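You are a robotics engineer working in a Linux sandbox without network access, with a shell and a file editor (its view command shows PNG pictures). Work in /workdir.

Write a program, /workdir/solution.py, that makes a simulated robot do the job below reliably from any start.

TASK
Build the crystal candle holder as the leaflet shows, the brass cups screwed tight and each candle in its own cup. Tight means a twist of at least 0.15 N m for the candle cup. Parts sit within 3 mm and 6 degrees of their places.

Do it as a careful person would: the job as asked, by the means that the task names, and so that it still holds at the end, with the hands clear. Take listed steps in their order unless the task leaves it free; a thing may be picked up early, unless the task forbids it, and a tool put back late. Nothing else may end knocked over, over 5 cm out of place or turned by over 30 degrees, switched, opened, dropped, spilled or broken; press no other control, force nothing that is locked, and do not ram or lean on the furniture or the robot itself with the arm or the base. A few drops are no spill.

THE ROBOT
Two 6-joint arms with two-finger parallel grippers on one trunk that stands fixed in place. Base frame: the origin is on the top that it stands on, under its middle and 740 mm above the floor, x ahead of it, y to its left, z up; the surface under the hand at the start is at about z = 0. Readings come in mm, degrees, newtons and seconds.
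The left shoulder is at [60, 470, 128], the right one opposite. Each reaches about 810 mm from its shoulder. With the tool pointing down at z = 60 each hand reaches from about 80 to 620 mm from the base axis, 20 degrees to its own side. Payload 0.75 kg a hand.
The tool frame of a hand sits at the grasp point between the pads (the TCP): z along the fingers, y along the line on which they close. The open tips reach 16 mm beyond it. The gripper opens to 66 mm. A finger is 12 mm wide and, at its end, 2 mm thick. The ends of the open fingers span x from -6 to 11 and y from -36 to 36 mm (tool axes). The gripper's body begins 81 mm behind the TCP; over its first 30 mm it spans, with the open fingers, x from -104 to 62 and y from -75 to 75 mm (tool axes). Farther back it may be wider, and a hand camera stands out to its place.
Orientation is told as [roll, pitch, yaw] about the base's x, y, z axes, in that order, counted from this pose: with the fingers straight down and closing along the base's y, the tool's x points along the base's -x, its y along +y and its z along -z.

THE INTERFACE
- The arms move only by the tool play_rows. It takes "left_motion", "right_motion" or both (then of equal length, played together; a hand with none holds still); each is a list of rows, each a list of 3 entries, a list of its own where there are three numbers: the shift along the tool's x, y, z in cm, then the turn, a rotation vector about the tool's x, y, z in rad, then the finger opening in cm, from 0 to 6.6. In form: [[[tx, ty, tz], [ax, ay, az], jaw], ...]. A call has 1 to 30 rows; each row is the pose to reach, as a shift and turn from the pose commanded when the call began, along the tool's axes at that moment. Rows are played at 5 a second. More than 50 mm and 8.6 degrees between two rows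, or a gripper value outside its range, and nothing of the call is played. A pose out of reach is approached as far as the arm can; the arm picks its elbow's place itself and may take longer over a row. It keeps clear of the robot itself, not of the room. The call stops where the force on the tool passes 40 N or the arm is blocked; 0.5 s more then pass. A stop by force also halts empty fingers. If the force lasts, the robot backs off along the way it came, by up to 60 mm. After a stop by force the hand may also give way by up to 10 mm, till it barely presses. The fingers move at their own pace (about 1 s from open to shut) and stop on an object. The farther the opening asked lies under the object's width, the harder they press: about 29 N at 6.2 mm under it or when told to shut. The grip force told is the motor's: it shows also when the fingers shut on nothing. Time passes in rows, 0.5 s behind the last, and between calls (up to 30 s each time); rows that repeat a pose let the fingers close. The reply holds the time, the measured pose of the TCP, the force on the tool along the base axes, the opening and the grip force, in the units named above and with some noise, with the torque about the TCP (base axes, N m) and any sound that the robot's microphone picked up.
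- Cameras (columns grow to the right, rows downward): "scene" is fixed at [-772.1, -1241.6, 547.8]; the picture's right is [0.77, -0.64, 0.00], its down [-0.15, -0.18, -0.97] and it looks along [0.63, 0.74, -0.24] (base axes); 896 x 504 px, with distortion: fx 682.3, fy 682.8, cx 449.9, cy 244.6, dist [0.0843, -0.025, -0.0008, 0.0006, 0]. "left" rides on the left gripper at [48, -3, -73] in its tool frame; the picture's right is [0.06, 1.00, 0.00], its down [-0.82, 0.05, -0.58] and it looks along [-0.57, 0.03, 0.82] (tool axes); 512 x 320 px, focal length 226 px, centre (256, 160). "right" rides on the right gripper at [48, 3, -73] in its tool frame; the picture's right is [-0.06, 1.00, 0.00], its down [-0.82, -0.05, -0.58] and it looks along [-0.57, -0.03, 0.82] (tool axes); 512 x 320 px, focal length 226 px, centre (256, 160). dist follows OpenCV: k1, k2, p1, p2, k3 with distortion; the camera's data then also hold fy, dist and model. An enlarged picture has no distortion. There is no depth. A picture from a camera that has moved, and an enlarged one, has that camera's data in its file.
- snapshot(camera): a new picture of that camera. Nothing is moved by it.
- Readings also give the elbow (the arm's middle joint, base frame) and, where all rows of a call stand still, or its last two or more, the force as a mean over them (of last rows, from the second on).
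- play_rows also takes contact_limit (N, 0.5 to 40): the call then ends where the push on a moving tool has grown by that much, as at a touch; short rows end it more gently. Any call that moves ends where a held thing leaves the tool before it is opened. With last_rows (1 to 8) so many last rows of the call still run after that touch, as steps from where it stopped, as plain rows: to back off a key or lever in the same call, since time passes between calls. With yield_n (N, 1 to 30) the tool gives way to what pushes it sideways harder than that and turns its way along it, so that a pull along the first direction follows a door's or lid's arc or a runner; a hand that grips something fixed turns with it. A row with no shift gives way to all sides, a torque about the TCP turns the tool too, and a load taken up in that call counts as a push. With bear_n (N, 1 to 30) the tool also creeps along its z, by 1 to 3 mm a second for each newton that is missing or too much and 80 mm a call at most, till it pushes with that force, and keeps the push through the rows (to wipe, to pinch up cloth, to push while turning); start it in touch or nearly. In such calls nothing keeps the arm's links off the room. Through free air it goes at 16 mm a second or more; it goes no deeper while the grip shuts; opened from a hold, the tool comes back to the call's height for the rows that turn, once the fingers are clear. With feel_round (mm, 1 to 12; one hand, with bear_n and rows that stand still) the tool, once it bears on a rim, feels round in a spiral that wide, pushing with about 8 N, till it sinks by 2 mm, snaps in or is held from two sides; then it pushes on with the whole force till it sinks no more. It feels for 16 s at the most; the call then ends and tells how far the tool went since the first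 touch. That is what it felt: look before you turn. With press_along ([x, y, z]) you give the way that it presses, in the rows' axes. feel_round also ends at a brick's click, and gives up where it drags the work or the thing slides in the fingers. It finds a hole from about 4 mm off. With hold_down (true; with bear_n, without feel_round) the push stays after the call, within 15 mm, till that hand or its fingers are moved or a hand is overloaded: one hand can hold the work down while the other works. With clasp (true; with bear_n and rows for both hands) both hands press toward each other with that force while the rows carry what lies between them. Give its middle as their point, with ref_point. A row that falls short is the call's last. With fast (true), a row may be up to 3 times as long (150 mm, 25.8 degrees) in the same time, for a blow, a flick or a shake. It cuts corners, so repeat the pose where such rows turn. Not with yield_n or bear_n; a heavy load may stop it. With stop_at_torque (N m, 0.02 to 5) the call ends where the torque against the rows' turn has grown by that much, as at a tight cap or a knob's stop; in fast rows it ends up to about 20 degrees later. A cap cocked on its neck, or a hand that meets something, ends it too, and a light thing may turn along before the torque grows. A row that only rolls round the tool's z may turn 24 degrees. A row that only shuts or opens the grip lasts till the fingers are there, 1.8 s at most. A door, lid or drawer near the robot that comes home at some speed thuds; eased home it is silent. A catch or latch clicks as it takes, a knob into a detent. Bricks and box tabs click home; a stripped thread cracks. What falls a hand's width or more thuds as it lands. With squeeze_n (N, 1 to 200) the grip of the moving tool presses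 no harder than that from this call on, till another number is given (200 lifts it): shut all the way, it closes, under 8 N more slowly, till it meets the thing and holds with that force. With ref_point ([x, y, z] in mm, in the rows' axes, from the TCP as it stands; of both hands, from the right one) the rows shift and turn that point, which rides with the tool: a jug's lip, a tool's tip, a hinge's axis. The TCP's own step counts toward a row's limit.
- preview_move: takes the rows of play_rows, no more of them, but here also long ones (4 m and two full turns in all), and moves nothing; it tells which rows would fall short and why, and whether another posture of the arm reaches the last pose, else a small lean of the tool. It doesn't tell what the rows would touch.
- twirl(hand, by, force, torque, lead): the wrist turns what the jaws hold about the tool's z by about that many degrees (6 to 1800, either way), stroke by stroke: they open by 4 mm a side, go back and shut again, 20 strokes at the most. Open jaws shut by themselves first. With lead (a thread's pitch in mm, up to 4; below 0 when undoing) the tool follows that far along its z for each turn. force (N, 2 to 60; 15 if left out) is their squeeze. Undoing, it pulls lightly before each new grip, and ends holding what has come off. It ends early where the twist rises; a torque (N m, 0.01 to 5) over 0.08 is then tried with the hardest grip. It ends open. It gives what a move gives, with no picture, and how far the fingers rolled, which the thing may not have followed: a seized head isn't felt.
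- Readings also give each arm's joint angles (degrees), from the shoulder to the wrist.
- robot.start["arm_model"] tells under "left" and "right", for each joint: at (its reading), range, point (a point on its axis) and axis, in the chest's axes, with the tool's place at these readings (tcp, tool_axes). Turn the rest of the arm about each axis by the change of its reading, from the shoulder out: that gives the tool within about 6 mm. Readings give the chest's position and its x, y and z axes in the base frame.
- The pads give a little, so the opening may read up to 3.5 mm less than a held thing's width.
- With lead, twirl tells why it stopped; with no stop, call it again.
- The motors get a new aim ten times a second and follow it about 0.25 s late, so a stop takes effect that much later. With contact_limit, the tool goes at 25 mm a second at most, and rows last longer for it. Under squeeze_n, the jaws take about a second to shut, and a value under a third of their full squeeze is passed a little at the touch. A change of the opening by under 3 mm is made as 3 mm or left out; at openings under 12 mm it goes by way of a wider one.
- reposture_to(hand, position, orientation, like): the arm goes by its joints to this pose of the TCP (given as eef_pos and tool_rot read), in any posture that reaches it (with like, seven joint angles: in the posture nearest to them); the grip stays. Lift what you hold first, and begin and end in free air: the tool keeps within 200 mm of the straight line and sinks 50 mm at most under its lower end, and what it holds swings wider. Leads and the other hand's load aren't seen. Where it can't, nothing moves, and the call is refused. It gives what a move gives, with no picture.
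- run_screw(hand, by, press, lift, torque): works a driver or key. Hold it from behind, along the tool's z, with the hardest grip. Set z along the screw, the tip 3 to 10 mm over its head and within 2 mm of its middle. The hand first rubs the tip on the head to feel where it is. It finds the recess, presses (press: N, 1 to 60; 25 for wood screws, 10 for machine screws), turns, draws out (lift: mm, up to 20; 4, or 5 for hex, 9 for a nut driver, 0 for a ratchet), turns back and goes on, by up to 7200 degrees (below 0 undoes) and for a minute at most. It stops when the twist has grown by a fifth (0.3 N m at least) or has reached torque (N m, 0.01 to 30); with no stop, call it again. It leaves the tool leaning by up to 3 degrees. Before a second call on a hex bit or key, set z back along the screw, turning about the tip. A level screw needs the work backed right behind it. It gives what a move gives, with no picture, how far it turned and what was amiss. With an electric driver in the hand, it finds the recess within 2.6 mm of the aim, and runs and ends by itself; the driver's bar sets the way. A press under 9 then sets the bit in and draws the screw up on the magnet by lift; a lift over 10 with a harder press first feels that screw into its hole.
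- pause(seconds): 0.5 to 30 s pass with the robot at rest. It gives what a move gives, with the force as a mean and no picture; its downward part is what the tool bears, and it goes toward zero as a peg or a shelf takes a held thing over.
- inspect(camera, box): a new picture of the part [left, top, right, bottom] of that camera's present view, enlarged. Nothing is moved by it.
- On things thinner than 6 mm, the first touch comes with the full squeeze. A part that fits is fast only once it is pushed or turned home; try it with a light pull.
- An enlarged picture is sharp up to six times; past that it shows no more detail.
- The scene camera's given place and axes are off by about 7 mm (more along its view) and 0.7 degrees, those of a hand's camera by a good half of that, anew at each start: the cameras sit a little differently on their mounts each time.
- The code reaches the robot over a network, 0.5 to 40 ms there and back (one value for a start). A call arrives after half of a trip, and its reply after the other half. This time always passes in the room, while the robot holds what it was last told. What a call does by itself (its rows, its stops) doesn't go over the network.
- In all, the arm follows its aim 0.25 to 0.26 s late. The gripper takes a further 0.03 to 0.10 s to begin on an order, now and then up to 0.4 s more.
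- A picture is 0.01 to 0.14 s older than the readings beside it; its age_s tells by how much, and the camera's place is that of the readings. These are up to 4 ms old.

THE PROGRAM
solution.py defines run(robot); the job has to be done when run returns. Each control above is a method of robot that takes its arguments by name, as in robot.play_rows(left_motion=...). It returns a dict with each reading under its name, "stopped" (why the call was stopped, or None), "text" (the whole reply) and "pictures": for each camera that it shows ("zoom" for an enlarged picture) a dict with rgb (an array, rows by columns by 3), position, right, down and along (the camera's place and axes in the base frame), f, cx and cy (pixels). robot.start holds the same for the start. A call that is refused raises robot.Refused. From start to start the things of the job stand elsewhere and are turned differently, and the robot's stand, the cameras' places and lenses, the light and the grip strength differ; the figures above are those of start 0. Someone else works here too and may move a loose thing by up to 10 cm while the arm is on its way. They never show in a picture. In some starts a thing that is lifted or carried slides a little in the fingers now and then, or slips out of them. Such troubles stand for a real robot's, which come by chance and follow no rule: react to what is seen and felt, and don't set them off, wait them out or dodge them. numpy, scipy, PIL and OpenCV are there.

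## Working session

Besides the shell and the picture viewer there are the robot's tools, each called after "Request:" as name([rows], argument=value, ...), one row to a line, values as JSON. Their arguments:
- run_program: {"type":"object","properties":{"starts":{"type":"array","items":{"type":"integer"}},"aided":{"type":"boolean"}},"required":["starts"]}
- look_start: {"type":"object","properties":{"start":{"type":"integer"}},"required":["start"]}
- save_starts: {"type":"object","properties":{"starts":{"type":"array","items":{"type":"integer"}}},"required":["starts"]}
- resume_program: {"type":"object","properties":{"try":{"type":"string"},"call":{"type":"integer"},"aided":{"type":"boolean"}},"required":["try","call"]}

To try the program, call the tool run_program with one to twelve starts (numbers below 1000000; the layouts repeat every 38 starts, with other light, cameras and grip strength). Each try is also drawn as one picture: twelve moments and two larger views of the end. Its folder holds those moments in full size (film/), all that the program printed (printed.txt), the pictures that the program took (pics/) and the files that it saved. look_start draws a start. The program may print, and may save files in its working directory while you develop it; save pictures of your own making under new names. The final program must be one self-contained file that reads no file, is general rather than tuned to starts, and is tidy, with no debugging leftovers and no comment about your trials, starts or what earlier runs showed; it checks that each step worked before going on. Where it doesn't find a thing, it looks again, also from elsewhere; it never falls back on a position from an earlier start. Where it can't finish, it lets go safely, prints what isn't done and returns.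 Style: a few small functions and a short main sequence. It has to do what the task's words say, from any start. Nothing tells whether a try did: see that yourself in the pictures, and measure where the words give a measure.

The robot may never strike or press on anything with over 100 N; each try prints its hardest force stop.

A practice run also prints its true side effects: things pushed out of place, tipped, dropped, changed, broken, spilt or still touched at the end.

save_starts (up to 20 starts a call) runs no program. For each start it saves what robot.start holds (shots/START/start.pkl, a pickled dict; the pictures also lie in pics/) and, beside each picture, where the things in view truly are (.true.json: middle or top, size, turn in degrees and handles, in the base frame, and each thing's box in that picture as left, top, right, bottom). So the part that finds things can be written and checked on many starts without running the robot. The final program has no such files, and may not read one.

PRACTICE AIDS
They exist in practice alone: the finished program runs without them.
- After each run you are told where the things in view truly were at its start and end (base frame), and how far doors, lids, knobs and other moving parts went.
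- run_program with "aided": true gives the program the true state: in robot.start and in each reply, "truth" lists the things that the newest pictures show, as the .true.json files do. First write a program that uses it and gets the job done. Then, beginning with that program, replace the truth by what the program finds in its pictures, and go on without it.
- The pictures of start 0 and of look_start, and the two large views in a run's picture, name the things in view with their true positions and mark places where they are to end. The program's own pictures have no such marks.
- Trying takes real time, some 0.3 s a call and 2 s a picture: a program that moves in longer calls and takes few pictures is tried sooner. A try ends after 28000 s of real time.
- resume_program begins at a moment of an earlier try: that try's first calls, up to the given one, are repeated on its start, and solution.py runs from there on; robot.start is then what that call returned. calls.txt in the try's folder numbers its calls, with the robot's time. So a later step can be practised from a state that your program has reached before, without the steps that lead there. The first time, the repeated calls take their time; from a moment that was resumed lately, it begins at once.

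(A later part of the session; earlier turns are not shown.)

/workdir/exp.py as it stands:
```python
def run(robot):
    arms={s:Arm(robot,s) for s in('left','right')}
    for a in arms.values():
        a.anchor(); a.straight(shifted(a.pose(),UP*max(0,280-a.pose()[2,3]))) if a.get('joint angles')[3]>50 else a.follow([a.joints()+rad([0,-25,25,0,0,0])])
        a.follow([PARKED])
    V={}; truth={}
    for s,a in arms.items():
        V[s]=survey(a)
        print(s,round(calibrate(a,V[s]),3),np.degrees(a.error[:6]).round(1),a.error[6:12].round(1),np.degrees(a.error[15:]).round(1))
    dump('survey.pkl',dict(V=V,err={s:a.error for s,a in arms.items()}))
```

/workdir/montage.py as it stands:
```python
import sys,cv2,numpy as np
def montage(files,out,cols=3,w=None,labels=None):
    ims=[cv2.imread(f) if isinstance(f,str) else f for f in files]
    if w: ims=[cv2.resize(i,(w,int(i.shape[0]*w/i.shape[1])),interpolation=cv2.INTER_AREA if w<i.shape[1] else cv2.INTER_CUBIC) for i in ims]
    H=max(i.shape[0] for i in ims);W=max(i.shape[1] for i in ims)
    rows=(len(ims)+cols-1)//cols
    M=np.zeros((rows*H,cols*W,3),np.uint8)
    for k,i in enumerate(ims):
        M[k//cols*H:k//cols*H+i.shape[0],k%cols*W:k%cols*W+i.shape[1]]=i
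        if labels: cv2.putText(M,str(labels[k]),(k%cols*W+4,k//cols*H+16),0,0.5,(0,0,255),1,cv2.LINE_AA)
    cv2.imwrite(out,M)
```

View /workdir/v/m.png

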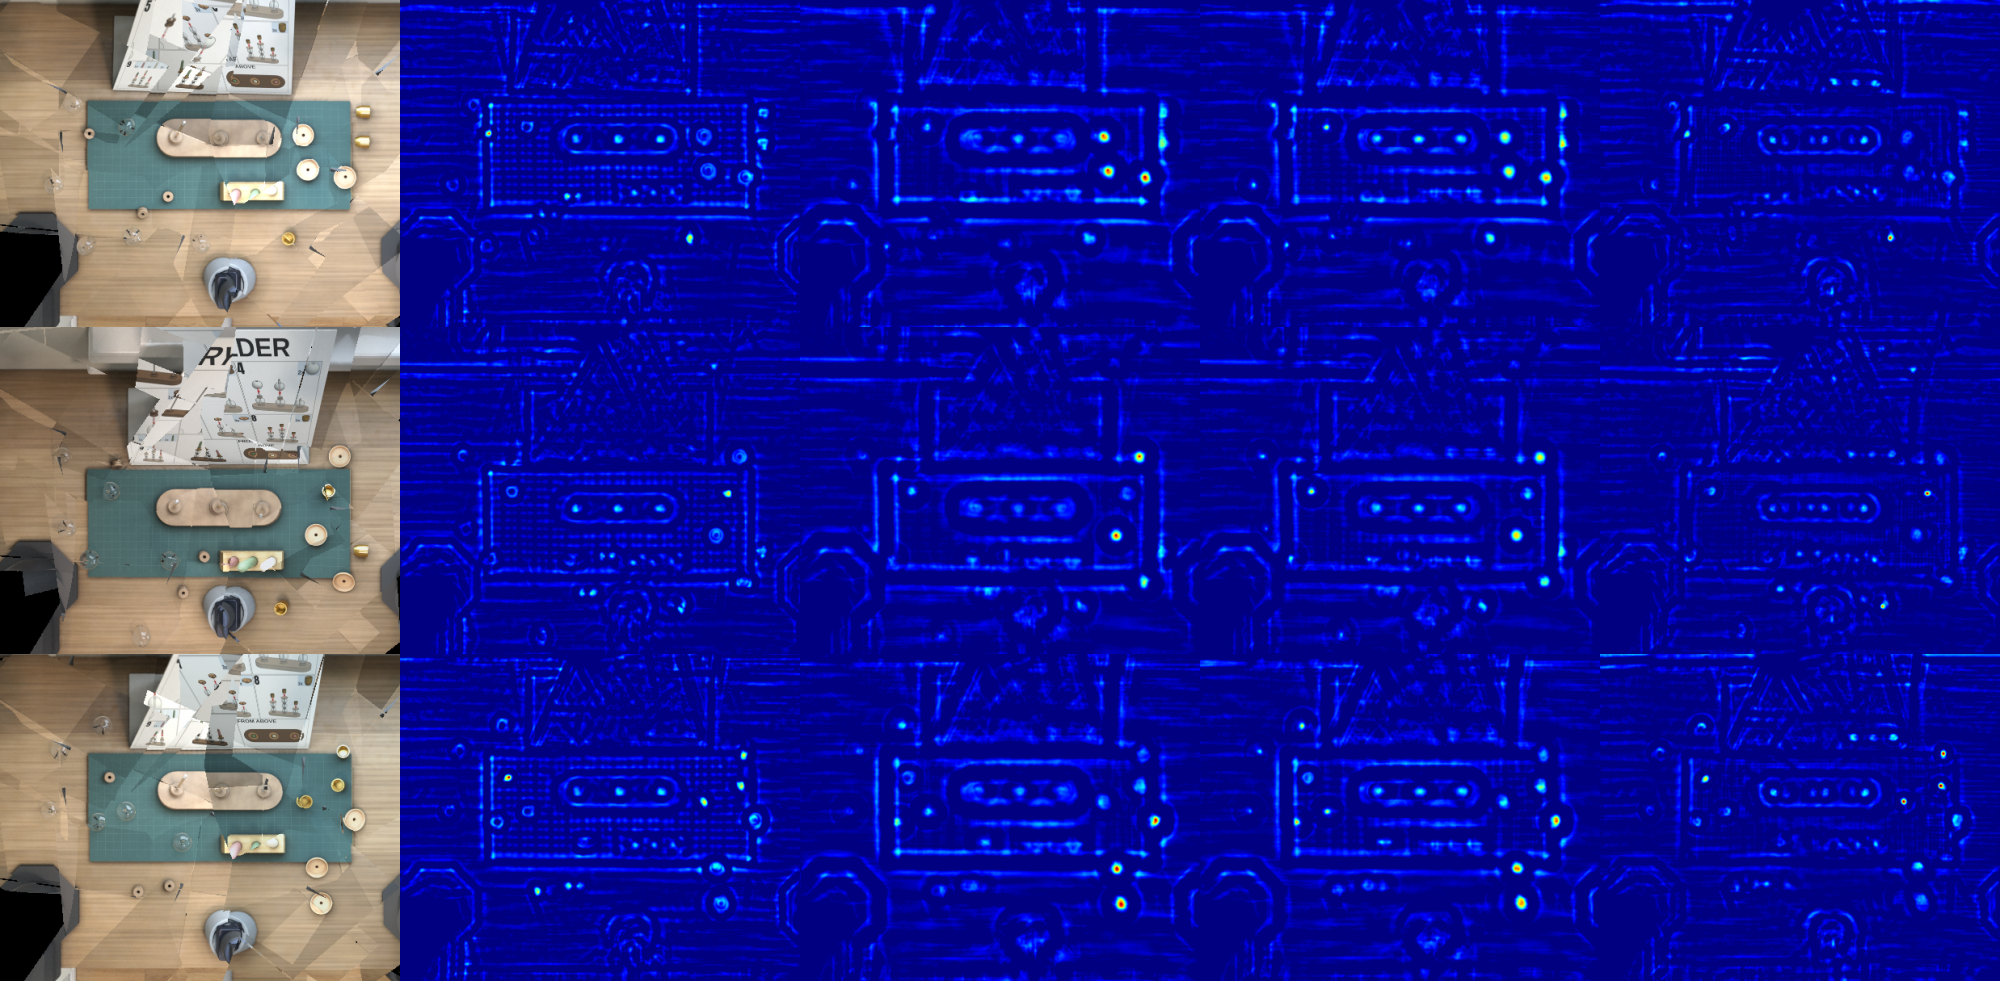

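```bash
cd /workdir; ls; wc -l src/*.py lab.py dev.py exp.py; cat src/a_kin.py src/b_arm.py
```

```text
body.py
body2.py
dev.py
exp.py
kin.py
lab.py
montage.py
off1.py
off2.py
off3.py
pics
plan_views.py
runs
shots
solution.py
src
start0
t.py
v
  123 src/a_kin.py
  218 src/b_arm.py
  122 src/c_calib.py
  139 src/d_shape.py
   71 src/f_find.py
   49 lab.py
   43 dev.py
   10 exp.py
  775 total
import functools
import itertools

import cv2
import numpy as np
from scipy import ndimage, optimize
from scipy.spatial.transform import Rotation

# ---------------------------------------------------------------- geometry (mm, radians)

X, Y, UP = np.eye(3)
DOWN = np.diag([-1.0, 1.0, -1.0])
rad = np.radians
norm = np.linalg.norm


def unit(v):
    return v / np.maximum(norm(v, axis=-1, keepdims=True), 1e-9)


def turn(rotvec):
    return cv2.Rodrigues(np.asarray(rotvec, float))[0]


def rotvec(R):
    return Rotation.from_matrix(R).as_rotvec()


def angle(a, b):
    return np.arccos(np.clip(unit(a) @ unit(b), -1, 1))


def swing(a, b):
    """The shortest rotation that takes direction a to direction b."""
    axis = np.cross(a, b)
    return turn(unit(axis if norm(axis) > 1e-6 else across(a)[0]) * angle(a, b))


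def across(axis):
    """Two unit vectors square to the axis and to each other."""
    u = unit(np.cross(axis, X if abs(axis[0]) < 0.8 else Y))
    return u, np.cross(axis, u)


def frame(position, R=np.eye(3)):
    T = np.eye(4)
    T[:3, :3], T[:3, 3] = R, position
    return T


def apply(T, points):
    return np.asarray(points) @ T[:3, :3].T + T[:3, 3]


def inverse(T):
    return frame(-T[:3, 3] @ T[:3, :3], T[:3, :3].T)


def shifted(T, by):
    return frame(T[:3, 3] + by, T[:3, :3])


def between(A, B, share):
    R = A[:3, :3] @ turn(share * rotvec(A[:3, :3].T @ B[:3, :3]))
    return frame(A[:3, 3] + share * (B[:3, 3] - A[:3, 3]), R)


def gap(A, B):
    """Distance and angle between two poses."""
    cosine = (np.trace(A[:3, :3].T @ B[:3, :3]) - 1) / 2
    return norm(A[:3, 3] - B[:3, 3]), np.arccos(np.clip(cosine, -1, 1))


# ---------------------------------------------------------------- the arms' kinematics

UPPER, FORE, HAND, BEND = 305.85, 300.0, 199.85, rad(11.227)
SHOULDER = {"left": np.array([60.0, 470, 128]), "right": np.array([60.0, -470, 128])}
SENSE = {"left": np.array([-1, 1, 1, -1, 1, -1]), "right": np.ones(6)}
LOWEST, HIGHEST = rad([-170, -100, 13, -170, 8, -172]), rad([170, 68, 175, 170, 125, 172])


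def chain(side, q):
    """Tool pose, and a point on and the direction of each joint's axis."""
    waist = turn(q[0] * UP)
    shoulder = SHOULDER[side]
    elbow = shoulder + UPPER * (waist @ turn((q[1] + BEND) * Y))[:, 2]
    fore = waist @ turn((q[1] + q[2]) * Y)
    wrist = elbow + FORE * fore[:, 2]
    pitch = fore @ turn(q[3] * UP) @ turn(q[4] * Y)
    R = pitch @ turn(q[5] * UP)
    points = np.array([shoulder, shoulder, elbow, wrist, wrist, wrist])
    axes = np.array([UP, waist[:, 1], waist[:, 1], fore[:, 2], pitch[:, 1], R[:, 2]])
    return frame(wrist + HAND * R[:, 2], R), points, axes


def forward(side, q):
    return chain(side, q)[0]


def solve(side, T):
    """Joint angles for a tool pose; beyond reach, those of the stretched arm."""
    w = T[:3, 3] - HAND * T[:3, 2] - SHOULDER[side]
    d = np.clip(norm(w), 20, UPPER + FORE - 1e-6)
    waist, lean = np.arctan2(w[1], w[0]), np.arctan2(norm(w[:2]), w[2])
    upper = lean - np.arccos((UPPER ** 2 + d * d - FORE ** 2) / (2 * UPPER * d))
    fore = lean + np.arccos((FORE ** 2 + d * d - UPPER ** 2) / (2 * FORE * d))
    M = (turn(waist * UP) @ turn(fore * Y)).T @ T[:3, :3]
    return np.array([waist, upper - BEND, fore - upper + BEND, np.arctan2(M[1, 2], M[0, 2]),
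                     np.arccos(np.clip(M[2, 2], -1, 1)), np.arctan2(M[2, 1], -M[2, 0])])


def sag(side, q):
    """How far the soft joints hang below their command."""
    T, points, axes = chain(side, q)
    loads = [(0.8, points[1:3].mean(0), 2), (0.7, points[2:4].mean(0), 3),
             (0.8, points[3] + 80 * T[:3, 2], 6)]
    torque = np.zeros(6)
    for mass, centre, joints in loads:
        levers = np.cross(centre - points[:joints], -9.81e-3 * mass * UP)
        torque[:joints] += (levers * axes[:joints]).sum(1)
    return torque * rad([0, 0.19, 0.19, 1.0, 1.0, 0])


# ---------------------------------------------------------------- moving and looking

OPEN = 66.0
FRICTION = rad([0.22, 0.5, 0.3, 0.1, 0.1, 0.2])


class Trouble(Exception):
    """A step did not work out."""


def camera_mount(side):
    s = 1 if side == "left" else -1
    axes = np.array([[0.0605 * s, 0.9982, 0], [-0.8165, 0.0495 * s, -0.5753], [-0.5743, 0.0348 * s, 0.8179]])
    return frame([47.7, -2.8 * s, -72.6], Rotation.from_matrix(axes.T).as_matrix())


def fingers(jaw):
    """The corners of cross sections of the two fingers, from the tip back, in the tool's axes."""
    sections = [(16, -5.5, 6, 0, 2), (-5, -12.5, 13, 2, 13), (-25, -20, 21, 4.5, 22), (-35, -24, 29, 6, 26),
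                (-46, -25, 29, 7, 28), (-62, -21, 24, 7, 28)]
    corners = [[(x, jaw / 2 + y, z) for x in xs for y in (inner, outer)] for z, *xs, inner, outer in sections]
    return np.array([corners, np.multiply(corners, [1, -1, 1])])


class Picture:
    """A hand camera's picture, put together from one or more tiles, with the camera's calibrated pose."""

    def __init__(self, arm, tiles):
        first = tiles[0]
        self.side, self.q, self.jaw = arm.side, arm.read_joints(), arm.width()
        self.f, self.centre = first["f"], np.array([first["cx"], first["cy"]]) - 0.5
        corners = np.round([(first["cy"] - tile["cy"], first["cx"] - tile["cx"]) for tile in tiles]).astype(int)
        rows, columns = first["rgb"].shape[:2]
        self.rgb = np.zeros((*corners.max(0) + (rows, columns), 3), np.uint8)
        self.seamless = np.zeros(self.rgb.shape[:2], np.uint8)
        for (v, u), tile in zip(corners, tiles):
            self.rgb[v:v + rows, u:u + columns] = tile["rgb"]
            self.seamless[v + 2:v + rows - 2, u + 2:u + columns - 2] = 1
        axes = Rotation.from_matrix(np.c_[first["right"], first["down"], first["along"]]).as_matrix()
        self.read = frame(first["position"], axes) @ inverse(camera_mount(arm.side))
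        self.place(arm)

    def place(self, arm):
        self.tool = arm.corrected(self.read, self.q)
        self.pose = self.tool @ arm.mount()
        self.eye = self.pose[:3, 3]

    def project(self, points):
        c = (points - self.eye) @ self.pose[:3, :3]
        return c[..., :2] / np.maximum(c[..., 2:], 1e-3) * self.f + self.centre

    def rays(self, pixels):
        c = (np.asarray(pixels, float) - self.centre) / self.f
        return c @ self.pose[:3, :2].T + self.pose[:3, 2]

    def on_level(self, pixels, z):
        rays = self.rays(pixels)
        return self.eye + rays * (z - self.eye[2]) / rays[..., 2:]

    def clear(self):
        """Where the fingers do not block the view."""
        clear = self.seamless.copy()
        for finger in self.project(apply(self.tool, fingers(self.jaw))).astype(np.int32):
            for piece in zip(finger, finger[1:]):
                cv2.fillConvexPoly(clear, cv2.convexHull(np.concatenate(piece)), 0)
        return cv2.erode(clear, np.ones((5, 5)), borderValue=0) > 0

    def shows(self, points):
        u, v = np.clip(self.project(points), 0, np.array(self.clear.shape[::-1]) - 1).astype(int).T
        return self.clear[v, u].T

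    def edges(self):
        """Edges as complex numbers (angle: twice the gradient's, size: up to 1), at ever coarser scales."""
        colour = cv2.GaussianBlur(np.log(self.rgb.astype(np.float32) + 12), (0, 0), 1.0)
        gx, gy = (cv2.Sobel(colour, cv2.CV_32F, *order, scale=1 / 8) for order in ((1, 0), (0, 1)))
        field = np.dstack([(gx * gx - gy * gy).sum(2), (2 * gx * gy).sum(2)])
        size = norm(field, axis=-1)
        floor = 6 * np.median(size[self.clear]) + 1e-4
        levels = [field * (self.clear / (cv2.dilate(size, np.ones((5, 5))) + floor))[..., None]]
        for gain in (1.5, 1.7, 1.8, 1.8, 1.8):
            levels.append(gain * cv2.pyrDown(levels[-1]))
        return levels

    def edges_at(self, pixels, blur):
        level = int(np.clip(np.round(np.log2(blur)), 0, len(self.edges) - 1))
        values = cv2.remap(self.edges[level], (pixels / 2 ** level).astype(np.float32), None, cv2.INTER_LINEAR)
        return values.view(np.complex64)[..., 0]


class Arm:
    """One arm. Poses are true ones: the calibration in `error` turns readings into them."""

    def __init__(self, robot, side):
        self.robot, self.side, self.reading = robot, side, robot.start
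        self.error = np.zeros(17)  # joint zeros, base shift, camera shift, camera turn, base tilt
        self.jaw, self.aim = OPEN, None

    def get(self, name):
        return np.array(self.reading[f"{self.side}_{name}"], float)

    def width(self):
        return float(self.get("grip_width"))

    def read_joints(self):
        return rad(np.delete(self.get("joint angles"), 2)) * SENSE[self.side]

    def read_pose(self):
        R = Rotation.from_euler("xyz", self.get("tool_rot"), degrees=True).as_matrix()
        return frame(self.get("eef_pos"), R @ DOWN)

    def corrected(self, read, q):
        return self.pose_at(q) @ inverse(forward(self.side, q)) @ read

    def base(self):
        tilt, foot = turn(np.r_[self.error[15:], 0]), SHOULDER[self.side] * [1, 1, 0]
        return frame(foot - tilt @ foot + self.error[6:9], tilt)

    def mount(self):
        nominal = camera_mount(self.side)
        return frame(nominal[:3, 3] + self.error[9:12], turn(self.error[12:15]) @ nominal[:3, :3])

    def pose(self):
        return self.corrected(self.read_pose(), self.read_joints())

    def joints(self, T=None):
        """The joint readings at which the tool truly stands at T (default: where it is)."""
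        T = self.pose() if T is None else T
        return solve(self.side, inverse(self.base()) @ T) - self.error[:6]

    def pose_at(self, q):
        return self.base() @ forward(self.side, q + self.error[:6])

    def call(self, name, **arguments):
        self.reading = getattr(self.robot, name)(**arguments)
        return self.reading["stopped"]

    def anchor(self):
        """In free air: command the pose that holds the arm where it is, so that the command is known."""
        self.call("pause", seconds=0.5)
        q = self.read_joints()
        q = np.clip(q - sag(self.side, q), LOWEST - rad([4, 3, 0, 4, 4, 2]), HIGHEST + rad([4, 1, 2, 4, 0.5, 2]))
        self.aim = forward(self.side, q)
        angles = Rotation.from_matrix(self.aim[:3, :3] @ DOWN).as_euler("xyz", degrees=True)
        self.call("reposture_to", hand=self.side, position=self.aim[:3, 3].tolist(),
                  orientation=angles.tolist(), like=self.get("joint angles").tolist())

    def play(self, aims, **options):
        """Command these poses, one a row. Returns why the arm stopped early, or None."""
        for first in range(0, len(aims), 30):
            steps = [inverse(self.aim) @ aim for aim in aims[first:first + 30]]
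            rows = [[(T[:3, 3] / 10).tolist(), rotvec(T[:3, :3]).tolist(), self.jaw / 10] for T in steps]
            stopped = self.call("play_rows", **{f"{self.side}_motion": rows}, **options)
            self.aim = self.read_pose() if stopped else aims[first:first + 30][-1]
            if stopped:
                return stopped
        return None

    def follow(self, way, step=35.0, **options):
        """Go through these joint readings, making up for sag and friction."""
        here, command = self.joints(), solve(self.side, self.aim)
        slack = command - here + sag(self.side, here)
        aims = []
        for q in way:
            need = np.tanh((q - here) / rad(0.08))
            slack += np.abs(need) * (np.where(slack * np.sign(need) < FRICTION, FRICTION * np.sign(need), slack) - slack)
            goal = q - sag(self.side, q) + np.clip(slack, -3 * FRICTION - rad(0.5), 3 * FRICTION + rad(0.5))
            goal[2] = max(goal[2], BEND + rad(1))
            aims += rows_between(self.side, command, goal, step)
            here, command = q, goal
        return self.play(aims, **options)

    def straight(self, T, step=35.0, **options):
        """Move the tool to T in a straight line."""
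        start = self.pose()
        distance, turned = gap(start, T)
        count = int(max(distance / min(step, 15), turned / 0.1)) + 1
        return self.follow([self.joints(between(start, T, (i + 1) / count)) for i in range(count)], step, **options)

    def settle(self, T, within=1.5, tries=4):
        """Nudge the tool until it stands at T."""
        for _ in range(tries):
            distance, turned = gap(self.pose(), T)
            if distance + 50 * turned < within + 0.5:
                return
            self.straight(T)

    def set_jaw(self, opening, **options):
        self.jaw = float(opening)
        self.play([self.aim], **options)

    def look(self, *boxes):
        replies = [self.robot.inspect(camera=self.side, box=[int(v) for v in box]) for box in boxes]
        return Picture(self, [reply["pictures"]["zoom"] for reply in replies])

    def look_around(self):
        """The upper two thirds of the camera's view, enlarged three times."""
        self.call("pause", seconds=0.5)
        return self.look(*[(x, y, x + 171, y + 107) for x in (0, 170, 341) for y in (0, 106)])

    def look_at(self, point, radius):
        """An enlarged picture of what lies within radius of the point."""
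        c = apply(inverse(self.pose() @ self.mount()), point)
        half = np.clip(225.7 * radius * norm(c) / max(c[2], 1) ** 2, 27, 160) * np.array([1.6, 1])
        middle = np.clip(225.7 * c[:2] / max(c[2], 1) + [256, 160], half, [512, 320] - half)
        return self.look(np.r_[middle - half, middle + half].round())


def rows_between(side, q0, q1, step):
    """Poses from q0 to q1 by the joints, near enough to each other to be rows."""
    for count in itertools.count(1):
        poses = [forward(side, q0 + (q1 - q0) * i / count) for i in range(count + 1)]
        gaps = np.array([gap(a, b) for a, b in zip(poses, poses[1:])])
        if gaps[:, 0].max() < max(step, 10) * 1.3 and gaps[:, 1].max() < 0.14:
            return poses[1:]
```

```bash
cd /workdir; cat src/c_calib.py src/d_shape.py src/f_find.py
```

```text
# ---------------------------------------------------------------- calibration on the mat's grid

MAT_TOP, GRID = 9.0, 20.0
SURVEY = {
    "left": [[-3, -13, 86, -25, 89, -155], [-52, -15, 101, -22, 70, -128], [-12, -12, 80, -3, 110, 13],
             [-36, -9, 85, 33, 102, 58], [-28, 9, 57, -15, 106, 95], [-61, -14, 87, -16, 106, 70],
             [-62, -13, 81, 2, 111, 127], [-67, -14, 93, 27, 78, 136], [-2, -29, 103, -11, 109, 80]],
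    "right": [[27, -33, 100, 0, 108, -71], [84, -20, 97, -31, 84, -111], [51, 8, 57, 4, 111, -70],
              [29, 11, 57, 11, 109, -3], [62, -28, 98, 19, 111, 24], [48, -27, 106, 32, 84, 85],
              [42, 16, 54, 31, 105, 141], [43, 7, 64, -7, 81, 139], [5, -23, 103, 29, 77, 126]]}
PARKED = rad([0, -15, 90, 0, 100, 0])
ERROR_SPREAD = np.r_[rad([3, 0.7, 0.7, 5, 4, 3]), 15, 15, 1, 4, 4, 4, rad([0.4, 0.4, 0.3, 0.5, 0.5])]


def mat_colour(rgb):
    r, g, b = cv2.split(cv2.GaussianBlur(rgb.astype(np.float32), (0, 0), 2))
    total = r + g + b + 1
    return ((g - r) / total > 0.06) & ((g - b) / total > -0.05) & (total > 90)


def grid_marks(picture):
    """Pieces of the mat's thin light lines: both ends of each, as rays in the camera's axes."""
    grey = cv2.GaussianBlur(np.log(picture.rgb.sum(2, dtype=np.float32) + 20), (0, 0), 1.5)
    gx, gy, xx, xy, yy = (cv2.Sobel(grey, cv2.CV_32F, a, b) / (8 if a + b == 1 else 4)
                          for a, b in ((1, 0), (0, 1), (2, 0), (1, 1), (0, 2)))
    spread = np.hypot((xx - yy) / 2, xy)
    crest, flank = (xx + yy) / 2 - spread, (xx + yy) / 2 + spread
    normal = np.exp(0.5j * np.arctan2(-2 * xy, yy - xx))
    off = -(gx * normal.real + gy * normal.imag) / np.minimum(crest, -1e-6)
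    on = cv2.erode(mat_colour(picture.rgb) * picture.seamless, np.ones((9, 9))) > 0
    on &= (crest < -0.004) & (np.abs(flank) < -0.3 * crest) & (np.abs(off) < 0.7)
    count, label = cv2.connectedComponents(on.astype(np.uint8))
    v, u = np.nonzero(on)
    point, label = u + 1j * v + (off * normal)[on], label[on]
    size = np.bincount(label, minlength=count)

    def mean(values):
        return (np.bincount(label, values.real, count) + 1j * np.bincount(label, values.imag, count)) / np.maximum(size, 1)

    middle = mean(point)
    along, scatter = mean((point - middle[label]) ** 2), mean(np.abs(point - middle[label]) ** 2).real
    good = (np.abs(along) > 16) & (scatter - np.abs(along) < 0.5)
    ends = (middle + np.sqrt(3 * along) * [[-1], [1]] - complex(*picture.centre))[:, good].T / picture.f
    return np.stack([ends.real, ends.imag, np.ones(ends.shape)], axis=-1)


def calibrate(arm, pictures):
    """Fit the arm's errors so that the grid is square and regular in all views.

    Returns the share of the marks that then lie on the grid."""
    marks = [(picture, grid_marks(picture)) for picture in pictures]

    def on_mat(error):
        arm.error = error
        ends = []
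        for picture, rays in marks:
            picture.place(arm)
            rays = rays @ picture.pose[:3, :3].T
            ends.append(picture.eye[:2] + rays[..., :2] * (MAT_TOP - picture.eye[2]) / np.minimum(rays[..., 2:], -0.05))
        return np.concatenate(ends)

    def bearings(error):
        return np.angle(np.diff(on_mat(error), axis=1)[:, 0] @ [1, 1j])

    def places(error):
        return on_mat(error)[square, :, family[square]]

    def misfit(ends):
        return np.r_[(ends.mean(1) + GRID / 2) % GRID - GRID / 2, ends[:, 0] - ends[:, 1]]

    def fit(residual, error, scales):
        for scale in scales:
            error = gauss_newton(residual, error, ERROR_SPREAD, scale, weight=0.5)
        return error

    def scales(widths):
        return [np.repeat([width, 0.3], square.sum()) for width in widths]

    level = fit(lambda error: np.sin(4 * bearings(error)) / 4, np.zeros(17), [0.3, 0.1, 0.04, 0.02])
    square = np.abs(np.sin(2 * bearings(level))) < 0.15
    family = (np.abs(np.cos(bearings(level))) > 0.7).astype(int)
    at_level, slopes = places(level), jacobian(places, level, ERROR_SPREAD)

    def roughly(error):
        return misfit(at_level + slopes @ ((error - level) / ERROR_SPREAD))

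    doubt = ERROR_SPREAD * np.r_[0.2, 0.5, 0.5, 0.02, 0.05, 0.2, 0.5, 0.5, np.ones(4), np.zeros(5)]
    guesses = level + np.random.default_rng(0).normal(size=(40, 17)) * doubt
    best = min((fit(roughly, guess, scales([5, 2])) for guess in guesses),
               key=lambda error: np.minimum(np.abs(roughly(error)), 2).sum())
    error = fit(lambda error: misfit(places(error)), best, scales([2, 1, 0.5]))
    error[6:8] = (error[6:8] + GRID / 2) % GRID - GRID / 2
    share = np.mean(np.abs(misfit(places(error))[:square.sum()]) < 1)
    for picture in pictures:
        picture.place(arm)
    return share


def jacobian(function, x, steps):
    y = function(x)
    return np.stack([function(x + 1e-4 * step) - y for step in np.diag(steps)], axis=-1) / 1e-4


def gauss_newton(residual, x, spread, scale, weight=1.0, rounds=3):
    """Robust least squares; x is expected within `spread` of zero, residuals within `scale`."""
    for _ in range(rounds):
        r, J = residual(x) / scale, jacobian(lambda x: residual(x) / scale, x, spread)
        w = weight / (1 + r * r) ** 1.5
        x = x - spread * np.linalg.solve(J.T @ (J * w[:, None]) + np.eye(len(x)), J.T @ (w * r) + x / spread)
    return x


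def survey(arm):
    """Pictures of the arm's half of the bench, from high up."""
    views = []
    for posture in SURVEY[arm.side]:
        arm.follow([rad(posture)], step=35)
        views.append(arm.look_around())
    arm.follow([PARKED])
    return views


# ---------------------------------------------------------------- the parts, and fitting them to pictures

class Shape:
    """A solid of revolution. Its outline (radius, height) runs from the top's inside round to the bottom's."""

    def __init__(self, name, outline, sphere=0.0):
        self.name, self.outline, self.sphere = name, np.array(outline, float), sphere
        self.radius = max(self.outline[:, 0].max(), sphere)
        self.bottom, self.top = self.outline[:, 1].min(), self.outline[:, 1].max()
        self.solid = np.zeros((int((self.top - self.bottom) * 4) + 4, int(self.radius * 4) + 3), np.uint8)
        cv2.fillPoly(self.solid, [np.round(self.cell(*self.outline.T)).astype(np.int32)], 1)
        self.solid = cv2.erode(self.solid, np.ones((3, 3)))

    def cell(self, r, z):
        return np.stack([r, z - self.bottom + 0.25], axis=-1) * 4

    def hides(self, points, eye):
        """Which of these points the solid hides from the eye (all in its own axes)."""
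        way = points[:, None] + unit(eye - points)[:, None] * np.linspace(0.8, 7.5, 28)[:, None] ** 2
        cells = np.round(self.cell(norm(way[..., :2], axis=-1), way[..., 2])).astype(int)
        cells = np.clip(cells, 0, np.array(self.solid.shape[::-1]) - 1)
        return self.solid[cells[..., 1], cells[..., 0]].any(1)

    @functools.cache
    def contour(self, distance, elevation):
        """Points on the edges seen from an eye in the x-z plane, and the edges' directions there."""
        eye = distance * np.array([np.cos(elevation), 0, np.sin(elevation)])
        points, alongs = [], []
        for r, z in self.outline[self.outline[:, 0] > 0]:
            a = np.linspace(0, 2 * np.pi, int(np.clip(3 * r, 12, 60)), endpoint=False)
            points.append(np.c_[r * np.cos(a), r * np.sin(a), z + 0 * a])
            alongs.append(np.c_[-np.sin(a), np.cos(a), 0 * a])
        for (r0, z0), (r1, z1) in zip(self.outline, self.outline[1:]):
            cosine = (r0 + (r1 - r0) * (eye[2] - z0) / (z1 - z0 + 1e-9)) / (eye[0] + 1e-9)
            if abs(cosine) < 1 and z1 < z0 and not self.sphere:
                for sine in np.sqrt(1 - cosine ** 2) * np.array([-1, 1]):
                    a, b = np.array([[r0 * cosine, r0 * sine, z0], [r1 * cosine, r1 * sine, z1]])
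                    count = int(norm(np.cross(b - a, unit(eye))) / 2 + 0.5)
                    points.append(np.linspace(a, b, 2 * count + 1)[1::2])
                    alongs.append(np.tile(unit(b - a), (count, 1)))
        points, alongs = np.concatenate(points), np.concatenate(alongs)
        shown = ~self.hides(points, eye)
        if self.sphere:
            points, alongs, shown = self.with_sphere(points, alongs, eye)
        return points[shown], alongs[shown]

    def with_sphere(self, points, alongs, eye):
        rim = norm(points, axis=1) > self.sphere - 1
        shown = (np.sign(points[:, 2]) * eye[2] > self.top) | (rim & (points @ eye > self.sphere ** 2))
        near = self.sphere / norm(eye)
        a = np.linspace(0, 2 * np.pi, 120, endpoint=False)[:, None]
        outward = np.cos(a) * Y + np.sin(a) * np.cross(unit(eye), Y)
        circle = self.sphere * (near * unit(eye) + np.sqrt(1 - near ** 2) * outward)
        return (np.r_[points, circle], np.r_[alongs, np.cross(unit(eye), outward)],
                np.r_[shown, np.abs(circle[:, 2]) < self.top])


BALL = Shape("ball", [(4.6, 19), (12, 19), (12, -19), (4.6, -19)], sphere=22.5)
SPOOL = Shape("spool", [(3.6, 6), (4.6, 7), (12, 7), (13, 4), (10.3, 0.5), (10.3, -0.5), (13, -4), (12, -7),
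                        (4.6, -7), (3.6, -6)])
DISH = Shape("dish", [(3.6, 0), (4.6, 1), (21, 1), (25.5, 7), (27, 7), (27, 1.5), (13, -5), (12, -7),
                      (4.6, -7), (3.6, -6)])
CUP = Shape("cup", [(0, -3), (11.2, -3), (11.2, 15.5), (12.4, 17), (14.9, 17), (14.9, -5), (10.6, -17),
                    (4.5, -17), (3.3, -15.8), (0, -9)])
CANDLE = Shape("candle", [(0, 45), (3, 45), (10.5, 33), (10.5, -45), (0, -45)])


class Part:
    """A shape at a place."""

    def __init__(self, shape, centre, axis=UP, score=0.0):
        self.shape, self.centre, self.axis, self.score = shape, np.array(centre, float), axis, score

    def moved(self, T):
        return Part(self.shape, apply(T, self.centre), T[:3, :3] @ self.axis, self.score)

    def nudged(self, step):
        """Shifted by the first three numbers and turned by the last three."""
        return Part(self.shape, self.centre + step[:3], turn(step[3:]) @ self.axis)

    def contour(self, eye):
        sight = eye - self.centre
        level = unit(sight - sight @ self.axis * self.axis + 1e-3 * across(self.axis)[0])
        axes = np.array([level, np.cross(self.axis, level), self.axis])
        elevation = np.round((np.pi / 2 - angle(sight, self.axis)) / 0.04) * 0.04
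        points, alongs = self.shape.contour(np.exp(np.round(np.log(norm(sight)) * 8) / 8), elevation)
        return self.centre + points @ axes, alongs @ axes


def agreement(parts, pictures, steps, blur):
    """How well the pictures' edges follow the parts' (0 to 1) after each of these small common steps."""
    total, count = np.zeros(len(steps)), 0
    middle = np.mean([part.centre for part in parts], axis=0)
    for picture in pictures:
        points, alongs = (np.concatenate(v) for v in zip(*(part.contour(picture.eye) for part in parts)))
        shown = picture.shows(points)
        if shown.sum() < 8:
            continue
        points, alongs = points[shown], alongs[shown]
        pixels = picture.project(points)
        direction = unit(picture.project(points + 0.1 * alongs) - pixels) @ [1, 1j]
        motions = np.r_[np.repeat(np.eye(3)[:, None], len(points), 1), np.cross(np.eye(3)[:, None], points - middle)]
        slopes = (picture.project(points + 1e-3 * motions) - pixels) / 1e-3
        places = pixels + np.tensordot(steps, slopes, 1)
        edges = picture.edges_at(places, blur * np.median(norm(slopes[:3], axis=-1).max(0)))
        total -= (edges @ np.conj(direction) ** 2).real
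        count += len(points)
    return total / max(count, 30)


def fit(parts, pictures, spread, rounds=12, finest=0.1):
    """Move the parts together, by about the spread (6 by n) at most, until they match the pictures."""
    random, spread = np.random.default_rng(0), np.atleast_2d(spread)
    reach = max(part.shape.radius for part in parts)
    done, width = np.zeros(len(spread)), np.eye(len(spread))
    for _ in range(rounds):
        tries = random.normal(size=(300, len(spread))) @ width
        steps = tries @ spread
        blur = max(finest, 0.3 * (steps * np.r_[1, 1, 1, np.full(3, reach)]).std(0).max())
        scores = agreement(parts, pictures, steps, blur)
        scores -= 0.005 * scores.max() * norm(done + tries, axis=1) ** 2
        best = tries[np.argsort(-scores)[:20]]
        done += best.mean(0)
        width = np.linalg.cholesky(0.8 * np.atleast_2d(np.cov(best.T)) + 0.2 * width.T @ width).T
        step, middle = best.mean(0) @ spread, np.mean([part.centre for part in parts], axis=0)
        move = frame(middle + step[:3] - turn(step[3:]) @ middle, turn(step[3:]))
        parts = [part.moved(move) for part in parts]
    for part in parts:
        part.score = agreement([part], pictures, np.zeros((1, 6)), finest)[0]
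    return parts


def freedom(shift, tilt=0.0, axis=UP):
    """A spread for `fit`: shifts along x, y and z, and tilts of the axis."""
    rows = np.r_[np.c_[np.diag(np.broadcast_to(shift, 3)), np.zeros((3, 3))],
                 np.c_[np.zeros((2, 3)), tilt * np.array(across(axis))]]
    return rows[rows.any(1)]


# ---------------------------------------------------------------- finding things

CELL = 2.0
PLAN = np.stack(np.meshgrid(np.arange(-110, 700, CELL), np.arange(-420, 570, CELL), indexing="ij"), axis=-1)


def plan_points(z):
    return np.dstack([PLAN, np.broadcast_to(z, PLAN.shape[:2])])


def overlooks(picture, points):
    """Which of the points the picture shows from above, rather than from the side."""
    return picture.shows(points) & (unit(picture.eye - points)[..., 2] > 0.65)


def mat_in_plan(pictures):
    """For each cell of the plan: 1 where the pictures show the mat, -1 where they do not, 0 if unseen."""
    points, votes = plan_points(MAT_TOP), 0
    for picture in pictures:
        pixels = picture.project(points).astype(np.float32)
        on_mat = cv2.remap(mat_colour(picture.rgb).astype(np.uint8), pixels, None, cv2.INTER_NEAREST)
        votes = votes + overlooks(picture, points) * np.where(on_mat, 2, -1)
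    return np.sign(votes)


def align(arms, pictures):
    """The grid leaves each arm's place open by whole squares; the mat's outline settles that."""
    left, right = (mat_in_plan([p for p in pictures if p.side == arm.side]) for arm in arms)
    squares = [np.array(n) * GRID for n in itertools.product(range(-2, 3), repeat=2)]
    arms[1].error[6:8] += max(squares, key=lambda s: (left * np.roll(right, (s / CELL).astype(int), (0, 1))).sum())
    common = (arms[0].error[6:8] + arms[1].error[6:8]) / 2
    for arm in arms:
        arm.error[6:8] -= common
        for picture in pictures:
            if picture.side == arm.side:
                picture.place(arm)


def largest(mask):
    labels, count = ndimage.label(mask)
    if not count:
        raise Trouble("the mat and the holder's base are not to be seen")
    return labels == 1 + np.argmax(np.bincount(labels[mask])[1:])


def find_mat(pictures):
    """The mat's corners, and roughly the middle of the base that stands on it."""
    mask = largest(ndimage.binary_opening(mat_in_plan(pictures) > 0, iterations=2))
    spans = [np.nonzero(mask.sum(other) > 0.25 * mask.sum(other).max())[0][[0, -1]] for other in (1, 0)]
    (x0, x1), (y0, y1) = spans
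    base = largest(ndimage.binary_opening(~mask[x0:x1, y0:y1], np.ones((35, 60))))
    return PLAN[[x0, x1], [y0, y1]], PLAN[x0:x1, y0:y1][base].mean(0)


def roundness(pictures, heights, radius):
    """For each cell of the plan, how much edges at these heights circle round it at about this radius."""
    points, field, count = plan_points(heights), 0, 0
    for picture in pictures:
        seen = overlooks(picture, points)
        if seen.any():
            pixels = picture.project(points)
            along_x = unit(picture.project(points + X) - pixels) @ [1, 1j]
            field = field + seen * picture.edges_at(pixels, picture.f / (picture.eye[2] - 20)) * np.conj(along_x) ** 2
            count = count + seen
    field = field / np.sqrt(count * (count + 1.0) + 1e-6)
    offset = CELL * (np.arange(-18, 19)[:, None] - 1j * np.arange(-18, 19) + 1e-9)
    ring = np.exp(-((np.abs(offset) - radius) / 2.5) ** 2)
    kernel = ring * (offset / np.abs(offset)) ** 2 / ring.sum()
    return sum(cv2.filter2D(np.ascontiguousarray(take(field)), -1, take(kernel)) for take in (np.real, np.imag))
```

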